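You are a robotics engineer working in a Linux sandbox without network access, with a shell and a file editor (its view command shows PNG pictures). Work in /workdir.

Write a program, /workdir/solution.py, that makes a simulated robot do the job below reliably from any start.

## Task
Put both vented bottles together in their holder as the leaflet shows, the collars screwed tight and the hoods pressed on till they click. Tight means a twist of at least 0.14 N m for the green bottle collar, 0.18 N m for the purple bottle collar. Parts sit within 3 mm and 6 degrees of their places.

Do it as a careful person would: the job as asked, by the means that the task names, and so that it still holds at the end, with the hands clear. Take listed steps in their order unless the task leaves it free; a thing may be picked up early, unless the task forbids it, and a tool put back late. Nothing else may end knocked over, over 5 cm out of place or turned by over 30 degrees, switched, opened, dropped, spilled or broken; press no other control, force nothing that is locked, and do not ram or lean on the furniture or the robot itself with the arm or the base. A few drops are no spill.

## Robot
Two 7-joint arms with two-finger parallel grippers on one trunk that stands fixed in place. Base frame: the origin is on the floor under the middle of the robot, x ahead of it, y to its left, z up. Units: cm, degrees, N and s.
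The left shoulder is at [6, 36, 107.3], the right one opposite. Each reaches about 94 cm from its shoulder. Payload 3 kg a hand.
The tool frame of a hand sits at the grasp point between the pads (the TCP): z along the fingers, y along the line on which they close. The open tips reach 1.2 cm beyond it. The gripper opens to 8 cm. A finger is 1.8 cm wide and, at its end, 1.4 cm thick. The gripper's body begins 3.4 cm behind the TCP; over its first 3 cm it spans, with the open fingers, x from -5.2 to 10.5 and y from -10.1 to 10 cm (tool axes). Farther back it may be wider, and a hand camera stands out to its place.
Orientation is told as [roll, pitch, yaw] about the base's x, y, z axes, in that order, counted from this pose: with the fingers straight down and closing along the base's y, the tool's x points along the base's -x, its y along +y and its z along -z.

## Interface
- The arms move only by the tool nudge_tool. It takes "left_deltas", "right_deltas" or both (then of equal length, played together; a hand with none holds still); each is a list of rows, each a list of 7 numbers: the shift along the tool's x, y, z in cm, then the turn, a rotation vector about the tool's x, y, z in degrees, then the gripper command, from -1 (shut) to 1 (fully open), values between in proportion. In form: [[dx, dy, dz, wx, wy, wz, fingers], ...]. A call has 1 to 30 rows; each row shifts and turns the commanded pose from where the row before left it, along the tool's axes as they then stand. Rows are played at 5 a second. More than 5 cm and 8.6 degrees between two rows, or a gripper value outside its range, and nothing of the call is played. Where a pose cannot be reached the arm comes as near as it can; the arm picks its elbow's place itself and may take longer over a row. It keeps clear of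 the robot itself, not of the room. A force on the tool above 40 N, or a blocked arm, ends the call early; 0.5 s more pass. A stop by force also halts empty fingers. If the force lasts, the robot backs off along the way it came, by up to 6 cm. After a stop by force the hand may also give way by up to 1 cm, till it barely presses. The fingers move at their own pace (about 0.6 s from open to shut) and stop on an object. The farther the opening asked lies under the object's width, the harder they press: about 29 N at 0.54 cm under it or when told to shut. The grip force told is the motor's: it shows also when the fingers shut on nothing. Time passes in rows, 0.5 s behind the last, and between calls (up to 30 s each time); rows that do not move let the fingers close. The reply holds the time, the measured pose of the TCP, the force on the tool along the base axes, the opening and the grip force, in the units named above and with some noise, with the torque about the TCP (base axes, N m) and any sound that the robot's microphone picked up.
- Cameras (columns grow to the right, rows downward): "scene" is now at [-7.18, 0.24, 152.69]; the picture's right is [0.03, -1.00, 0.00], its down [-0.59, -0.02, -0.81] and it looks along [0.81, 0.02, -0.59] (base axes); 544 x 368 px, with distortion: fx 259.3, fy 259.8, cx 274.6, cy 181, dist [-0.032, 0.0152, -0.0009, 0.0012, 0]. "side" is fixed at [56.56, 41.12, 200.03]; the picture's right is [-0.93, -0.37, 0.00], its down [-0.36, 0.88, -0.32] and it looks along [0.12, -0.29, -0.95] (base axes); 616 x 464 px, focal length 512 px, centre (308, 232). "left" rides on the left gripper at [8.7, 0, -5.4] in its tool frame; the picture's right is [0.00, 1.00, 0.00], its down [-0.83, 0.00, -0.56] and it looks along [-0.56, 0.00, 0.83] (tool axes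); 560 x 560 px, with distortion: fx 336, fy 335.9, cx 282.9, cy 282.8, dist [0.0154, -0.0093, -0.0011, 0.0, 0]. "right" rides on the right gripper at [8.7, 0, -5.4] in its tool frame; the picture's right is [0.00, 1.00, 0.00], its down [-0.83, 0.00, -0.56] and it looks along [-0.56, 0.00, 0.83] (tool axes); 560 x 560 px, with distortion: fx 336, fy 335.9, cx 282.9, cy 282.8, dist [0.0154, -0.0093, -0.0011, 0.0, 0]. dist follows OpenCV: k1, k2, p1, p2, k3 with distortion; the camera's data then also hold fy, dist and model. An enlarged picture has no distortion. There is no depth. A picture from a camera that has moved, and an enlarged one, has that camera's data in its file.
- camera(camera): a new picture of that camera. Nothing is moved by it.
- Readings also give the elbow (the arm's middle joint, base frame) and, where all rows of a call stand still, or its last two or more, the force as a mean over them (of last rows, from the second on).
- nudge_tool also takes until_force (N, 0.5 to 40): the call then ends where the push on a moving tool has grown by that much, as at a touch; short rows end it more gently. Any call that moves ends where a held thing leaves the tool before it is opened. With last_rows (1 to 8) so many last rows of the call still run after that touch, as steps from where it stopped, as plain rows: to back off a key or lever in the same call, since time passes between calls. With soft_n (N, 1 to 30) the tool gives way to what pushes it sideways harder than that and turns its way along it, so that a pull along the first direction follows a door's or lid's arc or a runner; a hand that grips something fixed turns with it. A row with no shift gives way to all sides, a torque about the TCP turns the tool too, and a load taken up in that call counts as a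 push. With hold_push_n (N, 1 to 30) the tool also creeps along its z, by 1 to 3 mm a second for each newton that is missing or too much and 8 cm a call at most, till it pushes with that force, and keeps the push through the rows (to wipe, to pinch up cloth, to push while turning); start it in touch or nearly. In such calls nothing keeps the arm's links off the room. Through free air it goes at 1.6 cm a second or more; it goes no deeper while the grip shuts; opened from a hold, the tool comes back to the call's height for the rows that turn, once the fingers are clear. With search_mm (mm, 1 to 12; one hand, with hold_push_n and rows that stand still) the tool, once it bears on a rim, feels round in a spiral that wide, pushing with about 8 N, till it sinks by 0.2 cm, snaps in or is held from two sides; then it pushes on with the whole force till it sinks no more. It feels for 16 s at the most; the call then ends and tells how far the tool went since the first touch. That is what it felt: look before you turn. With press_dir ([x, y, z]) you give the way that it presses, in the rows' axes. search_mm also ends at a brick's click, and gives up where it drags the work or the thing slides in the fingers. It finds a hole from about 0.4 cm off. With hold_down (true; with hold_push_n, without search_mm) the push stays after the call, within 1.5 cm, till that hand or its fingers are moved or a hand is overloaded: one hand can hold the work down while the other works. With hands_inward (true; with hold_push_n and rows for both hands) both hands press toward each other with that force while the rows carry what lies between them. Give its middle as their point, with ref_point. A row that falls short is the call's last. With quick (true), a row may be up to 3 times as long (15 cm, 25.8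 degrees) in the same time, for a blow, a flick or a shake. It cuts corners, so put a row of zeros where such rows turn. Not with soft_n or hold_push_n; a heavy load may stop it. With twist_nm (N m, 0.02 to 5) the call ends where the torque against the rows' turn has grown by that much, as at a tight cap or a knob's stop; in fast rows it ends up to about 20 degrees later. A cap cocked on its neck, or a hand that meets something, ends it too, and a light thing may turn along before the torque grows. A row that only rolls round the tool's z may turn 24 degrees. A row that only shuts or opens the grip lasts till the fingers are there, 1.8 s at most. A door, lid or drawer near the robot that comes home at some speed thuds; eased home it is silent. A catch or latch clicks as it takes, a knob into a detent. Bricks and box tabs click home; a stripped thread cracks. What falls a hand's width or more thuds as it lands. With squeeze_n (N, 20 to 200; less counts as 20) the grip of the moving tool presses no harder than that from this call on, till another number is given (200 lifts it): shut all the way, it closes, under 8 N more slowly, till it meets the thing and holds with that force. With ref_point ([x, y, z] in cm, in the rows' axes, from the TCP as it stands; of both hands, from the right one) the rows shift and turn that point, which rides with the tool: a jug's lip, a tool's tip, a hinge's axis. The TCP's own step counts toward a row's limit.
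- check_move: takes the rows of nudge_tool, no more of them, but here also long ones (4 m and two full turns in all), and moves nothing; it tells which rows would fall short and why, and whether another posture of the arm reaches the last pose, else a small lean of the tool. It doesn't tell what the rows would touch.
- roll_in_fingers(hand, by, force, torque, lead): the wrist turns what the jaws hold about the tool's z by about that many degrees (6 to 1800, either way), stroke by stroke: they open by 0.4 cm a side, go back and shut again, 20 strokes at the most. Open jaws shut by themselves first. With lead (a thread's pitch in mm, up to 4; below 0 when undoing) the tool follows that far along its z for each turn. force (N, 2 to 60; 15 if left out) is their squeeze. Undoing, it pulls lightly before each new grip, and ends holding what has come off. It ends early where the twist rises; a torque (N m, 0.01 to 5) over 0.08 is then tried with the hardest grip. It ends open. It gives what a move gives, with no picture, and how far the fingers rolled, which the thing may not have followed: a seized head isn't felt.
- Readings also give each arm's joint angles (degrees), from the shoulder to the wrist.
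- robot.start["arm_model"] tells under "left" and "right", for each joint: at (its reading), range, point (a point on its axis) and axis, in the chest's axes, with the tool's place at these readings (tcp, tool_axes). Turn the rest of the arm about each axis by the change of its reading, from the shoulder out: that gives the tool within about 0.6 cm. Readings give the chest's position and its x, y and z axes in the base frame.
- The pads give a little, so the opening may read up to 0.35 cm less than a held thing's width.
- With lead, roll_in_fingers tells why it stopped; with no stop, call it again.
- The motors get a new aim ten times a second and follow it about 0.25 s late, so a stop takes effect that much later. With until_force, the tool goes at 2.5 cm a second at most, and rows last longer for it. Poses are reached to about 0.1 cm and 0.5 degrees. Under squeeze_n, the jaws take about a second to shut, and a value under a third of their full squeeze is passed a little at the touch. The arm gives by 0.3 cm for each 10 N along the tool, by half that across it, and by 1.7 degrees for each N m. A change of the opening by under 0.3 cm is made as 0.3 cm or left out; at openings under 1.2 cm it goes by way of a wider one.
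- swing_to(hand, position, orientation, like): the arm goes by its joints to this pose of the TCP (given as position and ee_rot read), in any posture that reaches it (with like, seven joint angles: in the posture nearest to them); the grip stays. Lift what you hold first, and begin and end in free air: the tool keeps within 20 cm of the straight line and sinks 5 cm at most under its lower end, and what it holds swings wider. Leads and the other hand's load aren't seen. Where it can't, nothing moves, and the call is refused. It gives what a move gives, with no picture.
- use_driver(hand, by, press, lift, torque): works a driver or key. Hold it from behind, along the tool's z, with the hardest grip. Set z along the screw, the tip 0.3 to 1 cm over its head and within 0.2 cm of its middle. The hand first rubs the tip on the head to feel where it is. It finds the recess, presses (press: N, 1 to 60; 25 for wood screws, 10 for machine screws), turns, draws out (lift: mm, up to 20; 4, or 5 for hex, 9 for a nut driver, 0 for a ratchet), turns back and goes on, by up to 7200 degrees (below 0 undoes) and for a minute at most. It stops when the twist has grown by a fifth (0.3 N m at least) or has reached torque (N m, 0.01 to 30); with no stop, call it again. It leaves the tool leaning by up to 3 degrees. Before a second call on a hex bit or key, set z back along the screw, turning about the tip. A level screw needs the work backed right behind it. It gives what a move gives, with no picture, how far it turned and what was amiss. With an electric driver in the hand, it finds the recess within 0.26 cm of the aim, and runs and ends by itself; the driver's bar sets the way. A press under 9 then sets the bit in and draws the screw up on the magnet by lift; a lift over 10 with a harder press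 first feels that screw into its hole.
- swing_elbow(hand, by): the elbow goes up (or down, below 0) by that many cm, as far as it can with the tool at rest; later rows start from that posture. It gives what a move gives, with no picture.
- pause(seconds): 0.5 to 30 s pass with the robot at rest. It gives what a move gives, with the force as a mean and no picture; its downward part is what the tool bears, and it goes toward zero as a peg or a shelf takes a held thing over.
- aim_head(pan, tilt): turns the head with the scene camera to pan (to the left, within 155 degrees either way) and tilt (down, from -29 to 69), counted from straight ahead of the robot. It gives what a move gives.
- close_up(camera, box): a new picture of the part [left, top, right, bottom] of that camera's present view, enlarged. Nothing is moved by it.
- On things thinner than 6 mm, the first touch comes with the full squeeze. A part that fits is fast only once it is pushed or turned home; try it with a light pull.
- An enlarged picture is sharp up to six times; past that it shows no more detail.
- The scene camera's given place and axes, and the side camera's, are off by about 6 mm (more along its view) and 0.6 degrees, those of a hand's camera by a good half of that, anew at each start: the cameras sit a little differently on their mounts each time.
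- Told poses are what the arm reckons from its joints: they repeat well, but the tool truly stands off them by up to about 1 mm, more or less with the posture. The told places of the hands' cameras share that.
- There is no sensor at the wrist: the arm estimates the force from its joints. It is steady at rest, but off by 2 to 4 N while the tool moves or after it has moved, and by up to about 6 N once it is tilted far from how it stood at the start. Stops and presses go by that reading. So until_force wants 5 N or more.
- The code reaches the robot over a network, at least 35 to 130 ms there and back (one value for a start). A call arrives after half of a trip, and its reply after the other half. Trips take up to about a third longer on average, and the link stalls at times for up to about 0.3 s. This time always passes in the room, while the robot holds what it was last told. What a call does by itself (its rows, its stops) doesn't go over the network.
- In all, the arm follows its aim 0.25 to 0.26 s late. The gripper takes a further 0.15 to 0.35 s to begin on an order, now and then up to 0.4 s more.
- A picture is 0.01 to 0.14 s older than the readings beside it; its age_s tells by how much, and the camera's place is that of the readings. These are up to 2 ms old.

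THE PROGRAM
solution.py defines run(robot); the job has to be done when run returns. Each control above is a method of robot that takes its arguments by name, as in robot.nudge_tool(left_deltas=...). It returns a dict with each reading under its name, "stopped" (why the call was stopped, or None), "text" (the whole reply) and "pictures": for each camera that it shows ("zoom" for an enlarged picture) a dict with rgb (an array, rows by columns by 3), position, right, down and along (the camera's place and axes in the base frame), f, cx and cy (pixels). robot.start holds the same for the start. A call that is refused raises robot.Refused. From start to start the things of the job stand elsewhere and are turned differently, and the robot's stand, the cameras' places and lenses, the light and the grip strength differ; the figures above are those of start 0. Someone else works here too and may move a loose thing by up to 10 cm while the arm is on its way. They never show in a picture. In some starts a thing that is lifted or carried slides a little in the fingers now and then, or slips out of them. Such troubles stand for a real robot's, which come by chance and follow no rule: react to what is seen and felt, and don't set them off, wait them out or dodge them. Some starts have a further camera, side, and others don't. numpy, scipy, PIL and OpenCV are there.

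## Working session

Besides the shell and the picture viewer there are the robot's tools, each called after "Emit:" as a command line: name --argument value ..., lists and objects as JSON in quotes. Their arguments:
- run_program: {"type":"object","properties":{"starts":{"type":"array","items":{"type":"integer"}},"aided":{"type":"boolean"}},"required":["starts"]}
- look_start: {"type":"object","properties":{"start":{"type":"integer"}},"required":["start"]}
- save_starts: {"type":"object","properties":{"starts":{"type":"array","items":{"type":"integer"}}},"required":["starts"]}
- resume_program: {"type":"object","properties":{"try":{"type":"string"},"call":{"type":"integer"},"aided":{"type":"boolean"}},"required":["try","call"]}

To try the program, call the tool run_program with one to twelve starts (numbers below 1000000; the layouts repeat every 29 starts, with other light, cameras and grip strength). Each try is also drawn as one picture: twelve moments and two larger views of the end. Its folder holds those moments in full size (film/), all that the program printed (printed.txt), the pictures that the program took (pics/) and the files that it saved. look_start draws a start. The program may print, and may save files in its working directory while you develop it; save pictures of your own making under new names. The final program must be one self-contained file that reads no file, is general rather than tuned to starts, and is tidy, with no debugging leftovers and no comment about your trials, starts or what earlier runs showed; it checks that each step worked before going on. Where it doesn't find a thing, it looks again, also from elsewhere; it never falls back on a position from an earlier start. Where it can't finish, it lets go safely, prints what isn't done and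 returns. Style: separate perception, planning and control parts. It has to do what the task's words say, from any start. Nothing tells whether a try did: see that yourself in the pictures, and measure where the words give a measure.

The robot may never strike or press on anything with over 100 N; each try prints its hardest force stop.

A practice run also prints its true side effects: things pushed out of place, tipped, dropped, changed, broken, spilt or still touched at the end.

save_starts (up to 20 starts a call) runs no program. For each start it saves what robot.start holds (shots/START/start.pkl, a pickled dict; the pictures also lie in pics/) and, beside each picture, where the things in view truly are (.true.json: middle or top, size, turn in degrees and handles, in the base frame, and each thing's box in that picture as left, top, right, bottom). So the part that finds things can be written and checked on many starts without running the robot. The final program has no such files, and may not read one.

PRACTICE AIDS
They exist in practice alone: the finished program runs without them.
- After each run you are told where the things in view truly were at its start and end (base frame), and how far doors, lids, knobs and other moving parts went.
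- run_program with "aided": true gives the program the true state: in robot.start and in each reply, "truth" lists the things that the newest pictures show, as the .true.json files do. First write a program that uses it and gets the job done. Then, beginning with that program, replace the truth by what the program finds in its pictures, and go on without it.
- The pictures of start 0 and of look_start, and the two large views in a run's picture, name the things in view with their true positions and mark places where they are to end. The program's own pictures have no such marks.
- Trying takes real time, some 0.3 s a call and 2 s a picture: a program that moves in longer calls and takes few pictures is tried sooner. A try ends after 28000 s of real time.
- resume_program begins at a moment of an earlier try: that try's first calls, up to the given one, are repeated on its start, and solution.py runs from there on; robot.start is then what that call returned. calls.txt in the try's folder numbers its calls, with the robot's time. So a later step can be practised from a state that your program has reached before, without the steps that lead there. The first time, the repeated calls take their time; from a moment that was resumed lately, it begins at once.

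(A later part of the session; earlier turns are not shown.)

View /workdir/dev/out/s.png

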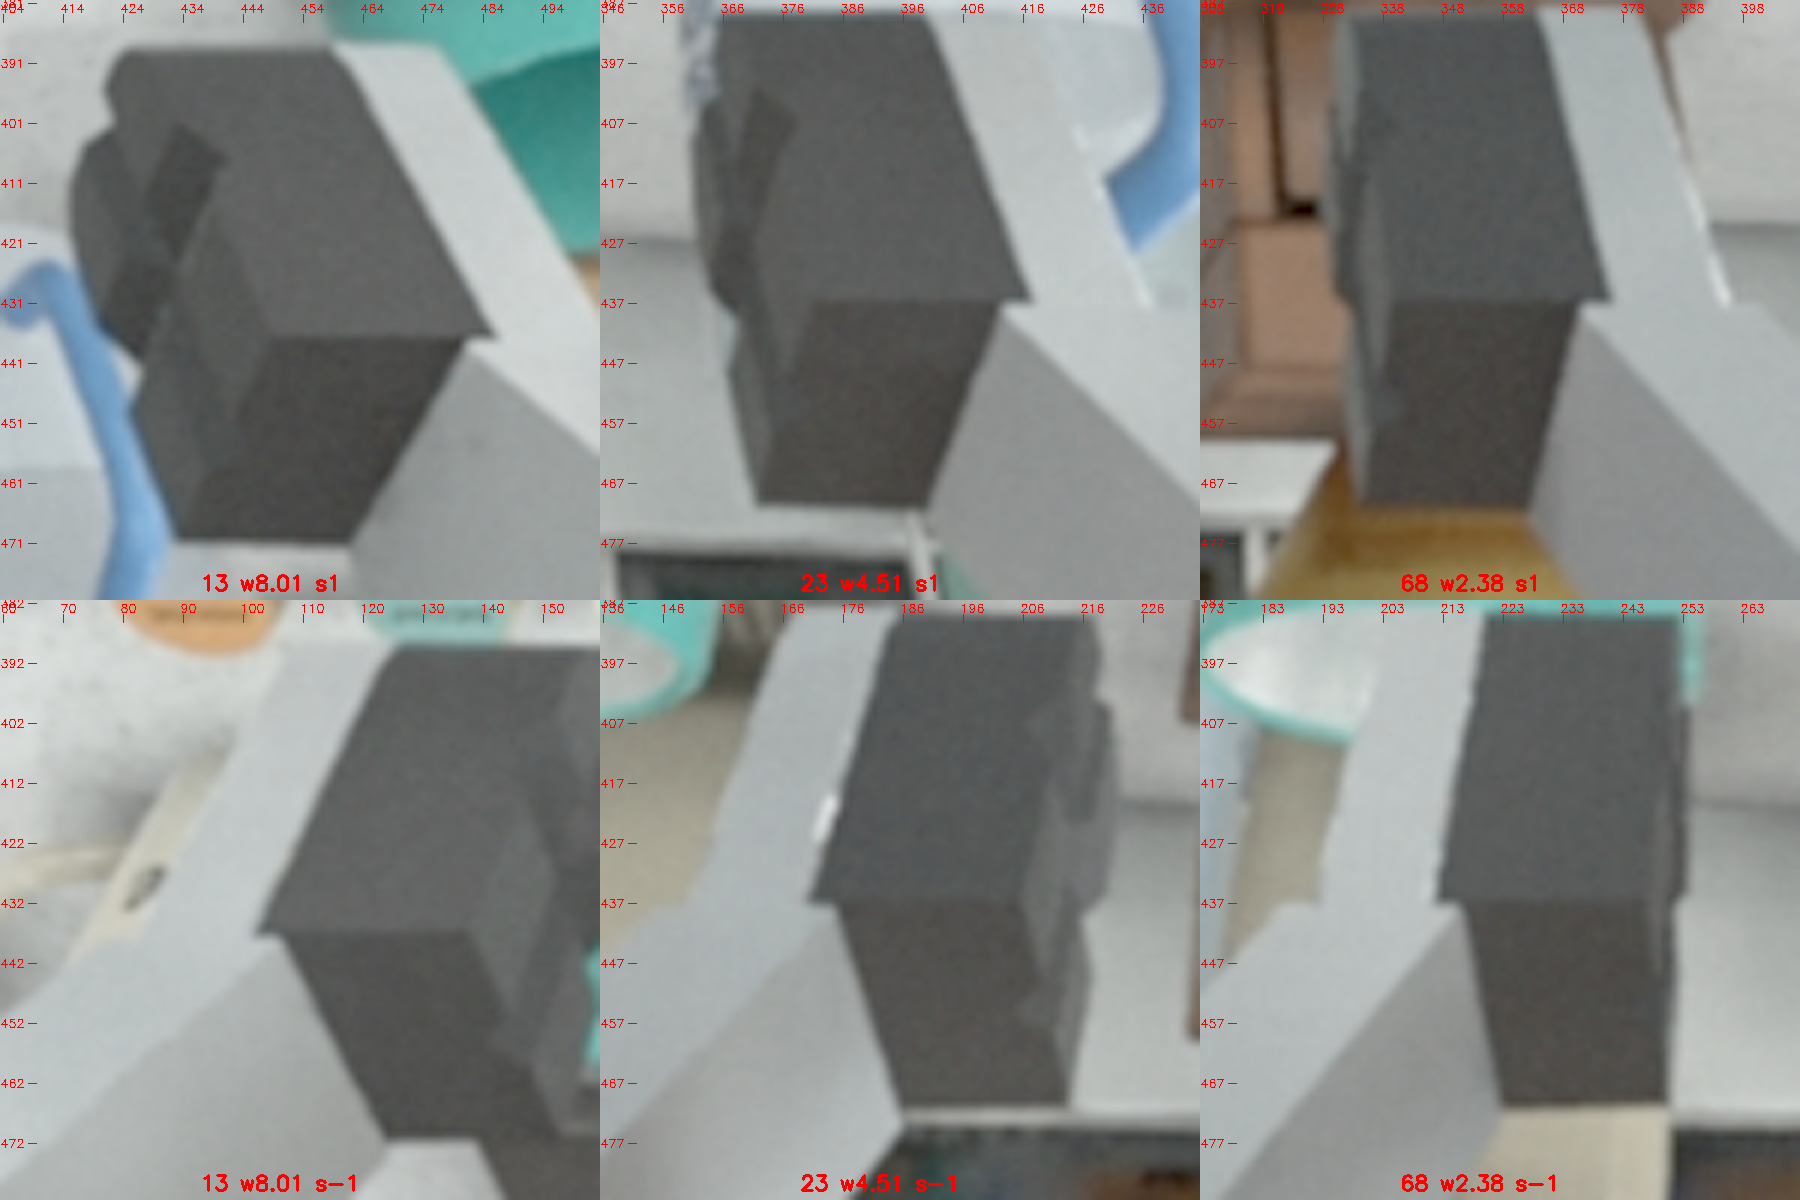

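```bash
cd /workdir; ls; ls src dev runs | head -100; wc -l src/*.py; cat dev/mk.sh; cat dev/tail.py
```

```text
__pycache__
dev
pics
runs
shots
solution.py
src
start0
dev:
base.py
data.py
e1.py
e10.py
e11.py
e12.py
e2.py
e3.py
e4.py
e5.py
e6.py
e7.py
e8.py
e9.py
lib.py
mk.sh
out
p.sh
rect.py
rp.py
sheet.py
t1.py
t2.py
t3.py
t4.py
t5.py
t6.py
t7.py
t8.py
t9.py
tail.py

runs:
002_start0
003_start0
004_start1
005_start1
006_start1
007_start1
008_start1
009_start1
010_start1
011_start1
012_start1
013_start1
014_start1
015_start1
016_start1
017_start2
017_start3
017_start4
017_start5
017_start6
017_start7
018_start2

src:
a_head.py
b_model.py
c_see.py
d_plan.py
e_act.py
   47 src/a_head.py
  262 src/b_model.py
  526 src/c_see.py
  167 src/d_plan.py
  328 src/e_act.py
 1330 total
#!/bin/bash
cd /workdir; cat src/[a-e]_*.py > solution.py
[ "$1" = final ] || cat dev/tail.py $@ >> solution.py
python -m py_compile solution.py && wc -l solution.py


# ---- development harness ----
import pickle, time, traceback
np.set_printoptions(precision=2, suppress=True, linewidth=170)
TRUE_NAMES = {'green bottle': 'tall vented bottle', 'green vent': 'wide vent tube', 'green teat': 'wide latex teat', 'green collar': 'green bottle collar', 'green hood': 'green teat hood',
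              'purple bottle': 'short vented bottle', 'purple vent': 'narrow vent tube', 'purple teat': 'narrow latex teat', 'purple collar': 'purple bottle collar', 'purple hood': 'purple teat hood'}
DEV = dict(truth={}, n=0, log=open('trace.txt', 'w'), pics=0, job=None, states={})
def trace(*a): print(*a, file=DEV['log'], flush=True)
class Spy:
    def __init__(s, robot): s.r = robot; s.start = robot.start; s.Refused = robot.Refused; s.note(robot.start)
    def note(s, r):
        for t in r.get('truth') or []: DEV['truth'][t['name']] = t
    def __getattr__(s, name):
        def call(**k):
            DEV['n'] += 1
            r = getattr(s.r, name)(**k); s.note(r)
            if name == 'nudge_tool':
                h = 'left' if 'left_deltas' in k else 'right'
                notes = [l[:140] for l in r['text'].split('\n') if l and not l.startswith(('left_', 'right_', 'time_s', 'chest', 'head', 'left joints', 'right joints', 'stopped', 'stops so far'))]
                trace(DEV['n'], h[0], len(k[h+'_deltas']), {a: b for a, b in k.items() if a[-6:] != 'deltas' and a not in ('press_dir', 'ref_point')} or '', r[h+'_position'], np.round(r[h+'_ee_rot']), 'F', r[h+'_wrist_force'], 'Tz', r[h+'_ft_torque'][2], 'w', r[h+'_grip_width'], r[h+'_gripper_force'], 'STOP '+r['stopped'][:90] if r['stopped'] else '', *notes)
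            else: trace(DEV['n'], name, k)
            return r
        return call
def true_err(name, body):
    t = DEV['truth'].get(TRUE_NAMES.get(name, name))
    if t is None or body is None: return ''
    hgt = max(t['size']) if 'vent' in name or 'bottle' in name[-6:] else t['size'][2]
    return 'err %s tilt %.1f/%g' % (body.at(body.shape.height/2) - t['centre'], body.tilt, t['tilt'])
_best_fit = best_fit
def best_fit(guesses, views, *a, **k):
    b, q = _best_fit(guesses, views, *a, **k); DEV['q'] = q; return b, q
def spy_on(cls, name, show):
    f = getattr(cls, name)
    def g(*a, **k):
        t = time.process_time(); r = f(*a, **k); trace('    ', name, show(r, *a), 'q %.2f' % DEV.get('q', 0), '%.1fs' % (time.process_time()-t)); return r
    setattr(cls, name, g)
for n in ('see_again', 'see_held'): spy_on(World, n, lambda r, w, p, *a: '%s %s %s' % (p.name, r, true_err(p.name, p.body)))
spy_on(World, 'see_stack', lambda r, w, k, *a: '%s %s' % (r, true_err(k.bottle.name, k.bottle.body)))
for n in ('see_holder', 'find_holder'): spy_on(World, n, lambda r, w, *a: '%s %s' % (r, true_err('twin bottle holder', w.holder)))
spy_on(World, 'find_standing', lambda r, w, p, *a: '%s %.2f %s' % (p.name, r[1], true_err(p.name, r[0]) if r[1] > 0.3 else ''))
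def yaws(p):
    T = DEV['truth']; return 'yaw %g bottle %g z %s' % (T[TRUE_NAMES[p.name]]['yaw'], T[TRUE_NAMES[p.kit.bottle.name]]['yaw'], T[TRUE_NAMES[p.name]]['foot_top_z'][0]) if TRUE_NAMES[p.name] in T else ''
spy_on(World, 'see_seated', lambda r, w, p, *a: '%s %s %s %s' % (p.name, np.array(r), true_err(p.name, p.body), yaws(p)))
_look = Arm.look
def look(self):
    v = _look(self); job = DEV['job']; DEV['pics'] += 1
    DEV['states'][DEV['n']] = dict(side=self.side, rgb=cv2.imencode('.png', v.rgb)[1], cam=dict(position=v.told_place, right=v.told_axes[:,0], down=v.told_axes[:,1], along=v.told_axes[:,2], f=v.focal[0], fy=v.focal[1], cx=v.centre[0]+PIXEL_ORIGIN, cy=v.centre[1]+PIXEL_ORIGIN, dist=v.dist),
        hand=(v.hand[0].place, v.hand[0].axes, v.hand[1]), truth=dict(DEV['truth']), state=snapshot(job))
    return v
Arm.look = look
def snapshot(job):
    w = job.world; f = lambda b: None if b is None else (b.place.copy(), b.axes.copy())
    return dict(counter=w.counter, holder=f(w.holder), racks=[f(k.rack) for k in w.kits], parts=[(f(p.body), p.placed, p.body is not None and p.body.shape is not p.shape, p.seat) for p in w.parts],
                arms=[(a.mount.offset.copy(), a.mount.white.copy(), a.fingers, a.load and w.parts.index(a.load)) for a in job.arms])
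_init = Job.__init__
def init(self, robot): _init(self, robot); DEV['job'] = self
Job.__init__ = init
_print = print
def print(*a, **k):
    if 'file' not in k: _print('#', *a, file=DEV['log'], flush=True)
    _print(*a, **k)
_run = run
def run(robot):
    t = time.time()
    try: _run(Spy(robot))
    finally:
        pickle.dump(DEV['states'], open('looks.pkl', 'wb')); _print('calls', DEV['n'], 'pics', DEV['pics'], 'real %.0f cpu %.0f' % (time.time()-t, time.process_time()))
```

```bash
cd /workdir; cat src/a_head.py src/b_model.py
```

```text
"""Assembles two vented baby bottles in their twin holder.

Perception fits models of the parts to pictures from the hand cameras.
Planning picks hand attitudes that are in reach and clear of everything seen.
Control carries out the leaflet's steps and checks each before the next.
Units: cm, degrees, N; base frame unless said otherwise.
"""
import copy

import cv2
import numpy as np
from scipy import ndimage
from scipy.spatial.transform import Rotation

UP = np.array([0.0, 0.0, 1.0])


def unit(v):
    return v / (np.linalg.norm(v, axis=-1, keepdims=True) + 1e-12)


def turned(rotvec):
    """Rotation matrix of a rotation vector in radians."""
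    return Rotation.from_rotvec(rotvec).as_matrix()


def yawed(degrees):
    return turned(np.radians(degrees) * UP)


def angle_between(a, b):
    return float(np.degrees(np.arccos(np.clip(unit(a) @ unit(b), -1, 1))))


def swing(a, b):
    """The least rotation that turns direction a into direction b."""
    return turned(unit(np.cross(a, b)) * np.radians(angle_between(a, b)))


class Trouble(Exception):
    """Something did not go as planned."""


class Moved(Trouble):
    """The holder is no longer where it was seen."""


# ----------------------------------------------------------------------------
# What the parts and the hand look like
# ----------------------------------------------------------------------------

PIXEL_ORIGIN = 0.5
MOUNT_SLACK = (0.4, 0.4, 0.4, 0.008, 0.008, 0.008)
VIEW_SLACK = (0.04, 0.04, 0.04, 0.001, 0.001, 0.001)
STANDING = (1.0, 1.0, 0.02, 0.01, 0.01, 0.01)
FLAT = (1.0, 1.0, 0.02, 0.01, 0.01, 8.0)
RESTING = (1.0, 1.0, 0.2, 1.0, 1.0, 0.01)
IN_CUP = (1.0, 1.0, 0.15, 0.7, 0.7, 0.01)
IN_HAND = (0.2, 0.1, 0.6, 1.0, 4.0, 0.01)
SET_ON = (0.3, 0.3, 0.5, 3.0, 3.0, 0.01)
SURE = 0.6
GOOD = 0.4
FAINT = 0.3
WORK_AREA = ((52.0, 96.0), (-58.0, 58.0))

# Hue, its half width, and the saturations at which likeness rises and falls.
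PAINTS = {
    "tan": (34, 7, (0.22, 0.36, 1.0, 1.1)),
    "blue": (213, 8, (0.36, 0.48, 1.0, 1.1)),
    "slate": (208, 10, (0.11, 0.18, 0.34, 0.44)),
    "green": (119, 14, (0.27, 0.40, 1.0, 1.1)),
    "purple": (260, 12, (0.30, 0.42, 1.0, 1.1)),
    "green band": (122, 16, (0.10, 0.28, 1.0, 1.1)),
    "purple band": (258, 14, (0.12, 0.28, 1.0, 1.1)),
    "pale green": (118, 18, (0.07, 0.15, 0.34, 0.48)),
    "pale purple": (260, 14, (0.09, 0.17, 0.36, 0.48)),
}


def block(x, y, z):
    """The eight corners of a box given by three ranges."""
    return np.array([[a, b, c] for a in x for b in y for c in z], float)


# One finger in tool axes, y counted from its pad, with a margin all round.
FINGER_BLOCKS = [block((-1.0, 1.0), (-0.08, 1.55), (-0.7, 1.3)),
                 np.vstack([block((-1.05, 1.05), (0.3, 1.9), (-0.7, -0.3)),
                            block((-1.3, 1.3), (0.9, 3.5), (-3.6, -2.6))])]


class Piece:
    """A solid of revolution: a closed line of (radius, height) points round an upright axis."""

    CELL = 0.02

    def __init__(self, profile, at=(0.0, 0.0)):
        self.profile = np.array(profile, float)
        self.at = np.array([*at, 0.0])
        self.radius, self.height = self.profile.max(0)
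        self.low = self.profile[:, 1].min()
        cells = (self.profile + [0, 0.2]) / self.CELL
        self.solid = np.zeros((int(cells[:, 1].max()) + 12, int(cells[:, 0].max()) + 12), np.uint8)
        cv2.fillPoly(self.solid, [np.round(cells * 8).astype(np.int32)], 1, shift=3)
        self.solid = cv2.erode(self.solid, np.ones((5, 5), np.uint8), borderType=cv2.BORDER_REPLICATE)

    def holds(self, points):
        """Which points, in the part's axes, lie inside the material."""
        q = points - self.at
        column = np.minimum(np.hypot(q[..., 0], q[..., 1]) / self.CELL + 0.5, self.solid.shape[1] - 1)
        row = np.clip((q[..., 2] + 0.2) / self.CELL + 0.5, 0, self.solid.shape[0] - 1)
        return self.solid[row.astype(int), column.astype(int)] > 0

    def hides(self, points, eye):
        """Which points the eye can't see for this piece."""
        way = unit(eye - points)
        to_middle = self.at + UP * (self.low + self.height) / 2 - points
        reach = np.hypot(self.radius, (self.height - self.low) / 2)
        nearest = np.sum(to_middle * way, -1)
        chord = reach ** 2 - np.sum(to_middle ** 2, -1) + nearest ** 2
        half = np.sqrt(np.maximum(chord, 0))
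        first = np.maximum(nearest - half, 0.05)
        last = np.minimum(nearest + half, np.linalg.norm(eye - points, axis=-1))
        tried = last > first
        steps = first[tried, None] + (last - first)[tried, None] * np.linspace(0, 1, 72)
        hidden = np.zeros(len(points), bool)
        hidden[tried] = self.holds(points[tried, None] + steps[..., None] * way[tried, None]).any(1)
        return hidden

    def edges(self, eye, spacing):
        """Points on rings and side lines: place, tangent, rank (2 contour, 1 crease, 0 neither), profile index."""
        found = []
        to_eye = eye - self.at
        bearing, distance = np.arctan2(to_eye[1], to_eye[0]), np.hypot(*to_eye[:2])
        count = len(self.profile)
        for i, (r, z) in enumerate(self.profile):
            if r < 0.1:
                continue
            before, after = self.profile[i] - self.profile[i - 1], self.profile[(i + 1) % count] - self.profile[i]
            a = bearing + np.linspace(0, 2 * np.pi, max(10, int(2 * np.pi * r / spacing)), endpoint=False)
            ring = np.stack([r * np.cos(a), r * np.sin(a), np.full_like(a, z)], -1)
            along = np.stack([-np.sin(a), np.cos(a), 0 * a], -1)
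            sight = np.stack([distance * np.cos(a - bearing) - r, np.full_like(a, to_eye[2] - z)], -1)
            contour = (sight @ (before[::-1] * [1, -1])) * (sight @ (after[::-1] * [1, -1])) < 0
            found.append((ring, along, np.where(contour, 2, angle_between(before, after) > 42), np.full(len(a), i + 0.0)))
            if abs(after[1]) < 0.3:
                continue
            slope = after[0] / after[1]
            cosine = (r + slope * (to_eye[2] - z)) / max(distance, 1e-6)
            if abs(cosine) < 1:
                n = max(2, int(np.linalg.norm(after) / spacing))
                share = (np.arange(n) + 0.5) / n
                for a in bearing + np.arccos(cosine) * np.array([1, -1]):
                    spread = np.array([[np.cos(a), np.sin(a), 0], [0, 0, 1]])
                    found.append(((self.profile[i] + share[:, None] * after) @ spread,
                                  np.tile(unit(after @ spread), (n, 1)), np.full(n, 2), i + share))
        points, along, rank, index = (np.concatenate(column) for column in zip(*found))
        return points + self.at, along, rank, index

    def hulls(self):
        """Sets of points whose convex hulls make up the piece."""
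        a = np.linspace(0, 2 * np.pi, 48, endpoint=False)
        r, z = self.profile[:, :1], self.profile[:, 1:]
        rings = np.stack([r * np.cos(a), r * np.sin(a), z + 0 * a], -1) + self.at
        return np.concatenate([rings, np.roll(rings, 1, 0)], 1)


class Plate:
    """A flat rectangle with round corners."""

    def __init__(self, length, width, corner, height, inset=0.0):
        self.core = np.array([length / 2 - corner, width / 2 - corner])
        self.corner, self.height, self.inset, self.radius = corner, height, inset, width / 2

    def border(self, spacing):
        """Points round the foot of the plate and the outward directions there."""
        points, outward = [], []
        for quarter, signs in enumerate([(1, 1), (-1, 1), (-1, -1), (1, -1)]):
            a = (quarter + np.linspace(0, 1, 2 + int(1.6 * self.corner / spacing))) * np.pi / 2
            arc = np.stack([np.cos(a), np.sin(a)], -1)
            length = 2 * self.core[quarter % 2]
            run = np.arange(spacing, length, spacing)[:, None] * [-arc[-1, 1], arc[-1, 0]]
            bend = self.core * signs + self.corner * arc
            points += [bend, bend[-1] + run]
            outward += [arc, np.tile(arc[-1], (len(run), 1))]
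        return (np.pad(np.vstack(v), ((0, 0), (0, 1))) for v in (points, outward))

    def beyond(self, points):
        """How far points lie outside the border, seen from above; inside is negative."""
        q = np.abs(points[..., :2]) - self.core
        return np.linalg.norm(np.maximum(q, 0), axis=-1) + np.minimum(q.max(-1), 0) - self.corner

    def hides(self, points, eye):
        return np.zeros(len(points), bool)

    def edges(self, eye, spacing):
        points, outward = self.border(2 * spacing)
        far = np.sum((eye - points) * outward, -1) < 0
        points = np.where(far[:, None], points + self.height * UP, points - self.inset * outward)
        return points, np.cross(UP, outward), np.zeros(len(far), int), -1.0 - far

    def hulls(self):
        points, outward = self.border(1.0)
        return np.vstack([points - self.inset * outward, points + self.height * UP])[None]


class Shape:
    """A kind of thing: its pieces and paint.

    mark is the height and radius of the painted bulk. band names the two profile
    points between which alone a clear bottle is painted.
    """

    def __init__(self, pieces, paint, mark, band=None):
        self.pieces, self.paint, self.mark, self.band = pieces, paint, mark, band
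        self.radius = max(p.radius for p in pieces)
        self.height = max(p.height for p in pieces)


def bottle_shape(neck, height, colour):
    body = neck + 0.6
    profile = [(0, 0), (body - 0.2, 0), (body, 0.2), (body + 0.03, height - 3.83), (body + 0.04, height - 3.13),
               (neck, height - 1.9), (neck, height), (0, height)]
    return Shape([Piece(profile)], colour + " band", (height - 4.0, body), band=(3, 4))


def vent_shape(neck, length, tube):
    """The vent, with its tube or, where that is hidden, without."""
    knob = neck - 1.05
    stem = [(0, 0), (0.38, 0), (0.38, length - 2.4)] if tube else [(0, length - 2.4)]
    head = [(neck - 0.72, length - 2.4), (neck - 0.38, length - 1.9), (neck - 0.38, length - 1.5), (neck, length - 1.5),
            (neck, length - 1.3), (knob, length - 1.3), (knob, length - 0.25), (knob - 0.2, length), (0, length)]
    return Shape([Piece(stem + head)], "blue", (length - 1.3, neck))


def teat_shape(neck):
    profile = [(0, 0), (neck, 0), (neck, 0.25), (neck - 0.55, 0.25), (neck - 0.55, 1.5), (neck - 0.85, 2.0),
               (0.6, 2.5), (0.52, 3.0), (0.62, 3.5), (0.5, 3.9), (0, 3.9)]
    return Shape([Piece(profile)], "tan", (1.2, neck))


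def collar_shape(neck, colour):
    profile = [(neck + 0.15, 0), (neck + 0.5, 0), (neck + 0.5, 1.6), (neck + 0.15, 1.6), (neck + 0.15, 2.1),
               (neck + 0.05, 2.2), (neck - 0.46, 2.2), (neck - 0.46, 1.6), (neck + 0.1, 1.55)]
    return Shape([Piece(profile)], colour, (1.2, neck + 0.5))


def hood_shape(neck, colour):
    profile = [(0, 0), (neck + 0.48, 0), (neck + 0.48, 2.17), (neck - 0.21, 4.16), (neck - 0.61, 4.46), (0, 4.46)]
    return Shape([Piece(profile)], "pale " + colour, (2.2, neck + 0.5))


def holder_shape():
    cups = [Piece([(bore, CUP_FLOOR + 0.05), (bore + 0.58, CUP_FLOOR + 0.05), (bore + 0.58, 3.59), (bore + 0.19, 3.64),
                   (bore, 3.2)], at=(along, 0)) for bore, along in ((2.9, -CUP_APART / 2), (2.4, CUP_APART / 2))]
    return Shape([Plate(18.95, 8.32, 2.6, 0.75, 0.05), *cups], "tan", (1.8, 6.0))


def rack_shape(post_at, post_height):
    post = Piece([(0, RACK_FLOOR), (0.82, RACK_FLOOR), (0.82, post_height), (0, post_height)], at=post_at)
    return Shape([Plate(24.95, 17.0, 1.5, 1.15, 0.2), post], "slate", (0.5, 9.0))


class Part:
    """One part of a kit and how it is handled.

    hold is the height of the grip above the part's foot and width the part's width there.
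    seat is the height of its foot above the bottle's when set on, and clear how far it
    has to rise from there to be free. body is where it was last seen.
    """

    def __init__(self, kit, kind, shape, hold, width, seat, clear, held_shape=None):
        self.kit, self.kind, self.shape, self.held_shape = kit, kind, shape, held_shape or shape
        self.hold, self.width, self.seat, self.clear = hold, width, seat, clear
        self.name = f"{kit.colour} {kind}"
        self.body = None
        self.placed = False


class Kit:
    """The parts of one bottle, in the leaflet's order, and their rack."""

    def __init__(self, colour, neck, height, tight, cup, post_at):
        self.colour, self.tight, self.cup = colour, tight, np.array([cup, 0, CUP_FLOOR])
        length = height - 1.9
        self.bottle = Part(self, "bottle", bottle_shape(neck, height, colour), height - 0.7, 2 * neck, 0.0, 2.9)
        self.vent = Part(self, "vent", vent_shape(neck, length, False), length + 0.1, 2 * neck - 2.1, 3.4,
                         height - 3.4, vent_shape(neck, length, True))
        self.teat = Part(self, "teat", teat_shape(neck), 1.65, 2 * neck - 1.1, height + 0.2, 1.3)
        self.collar = Part(self, "collar", collar_shape(neck, colour), 1.8, 2 * neck + 1.0, height - 0.7, 4.8)
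        self.hood = Part(self, "hood", hood_shape(neck, colour), 1.8, 2 * neck + 0.96, height + 0.5, 3.6)
        self.parts = [self.bottle, self.vent, self.teat, self.collar, self.hood]
        self.rack_shape = rack_shape(post_at, height - 3.4)
        self.rack = None


def make_kits():
    """The short bottle comes first at each step, since the tall one would stand in the hand's way."""
    return [Kit("purple", 1.7, 10.5, 0.18, cup=CUP_APART / 2, post_at=(8.5, 4.5)),
            Kit("green", 2.2, 13.5, 0.14, cup=-CUP_APART / 2, post_at=(-8.5, 4.5))]


COUNTER = 91.0
RACK_FLOOR = 0.4
VENT_ON_POST = 1.3
CUP_FLOOR = 0.8
CUP_APART = 10.35
HOLDER = holder_shape()
```

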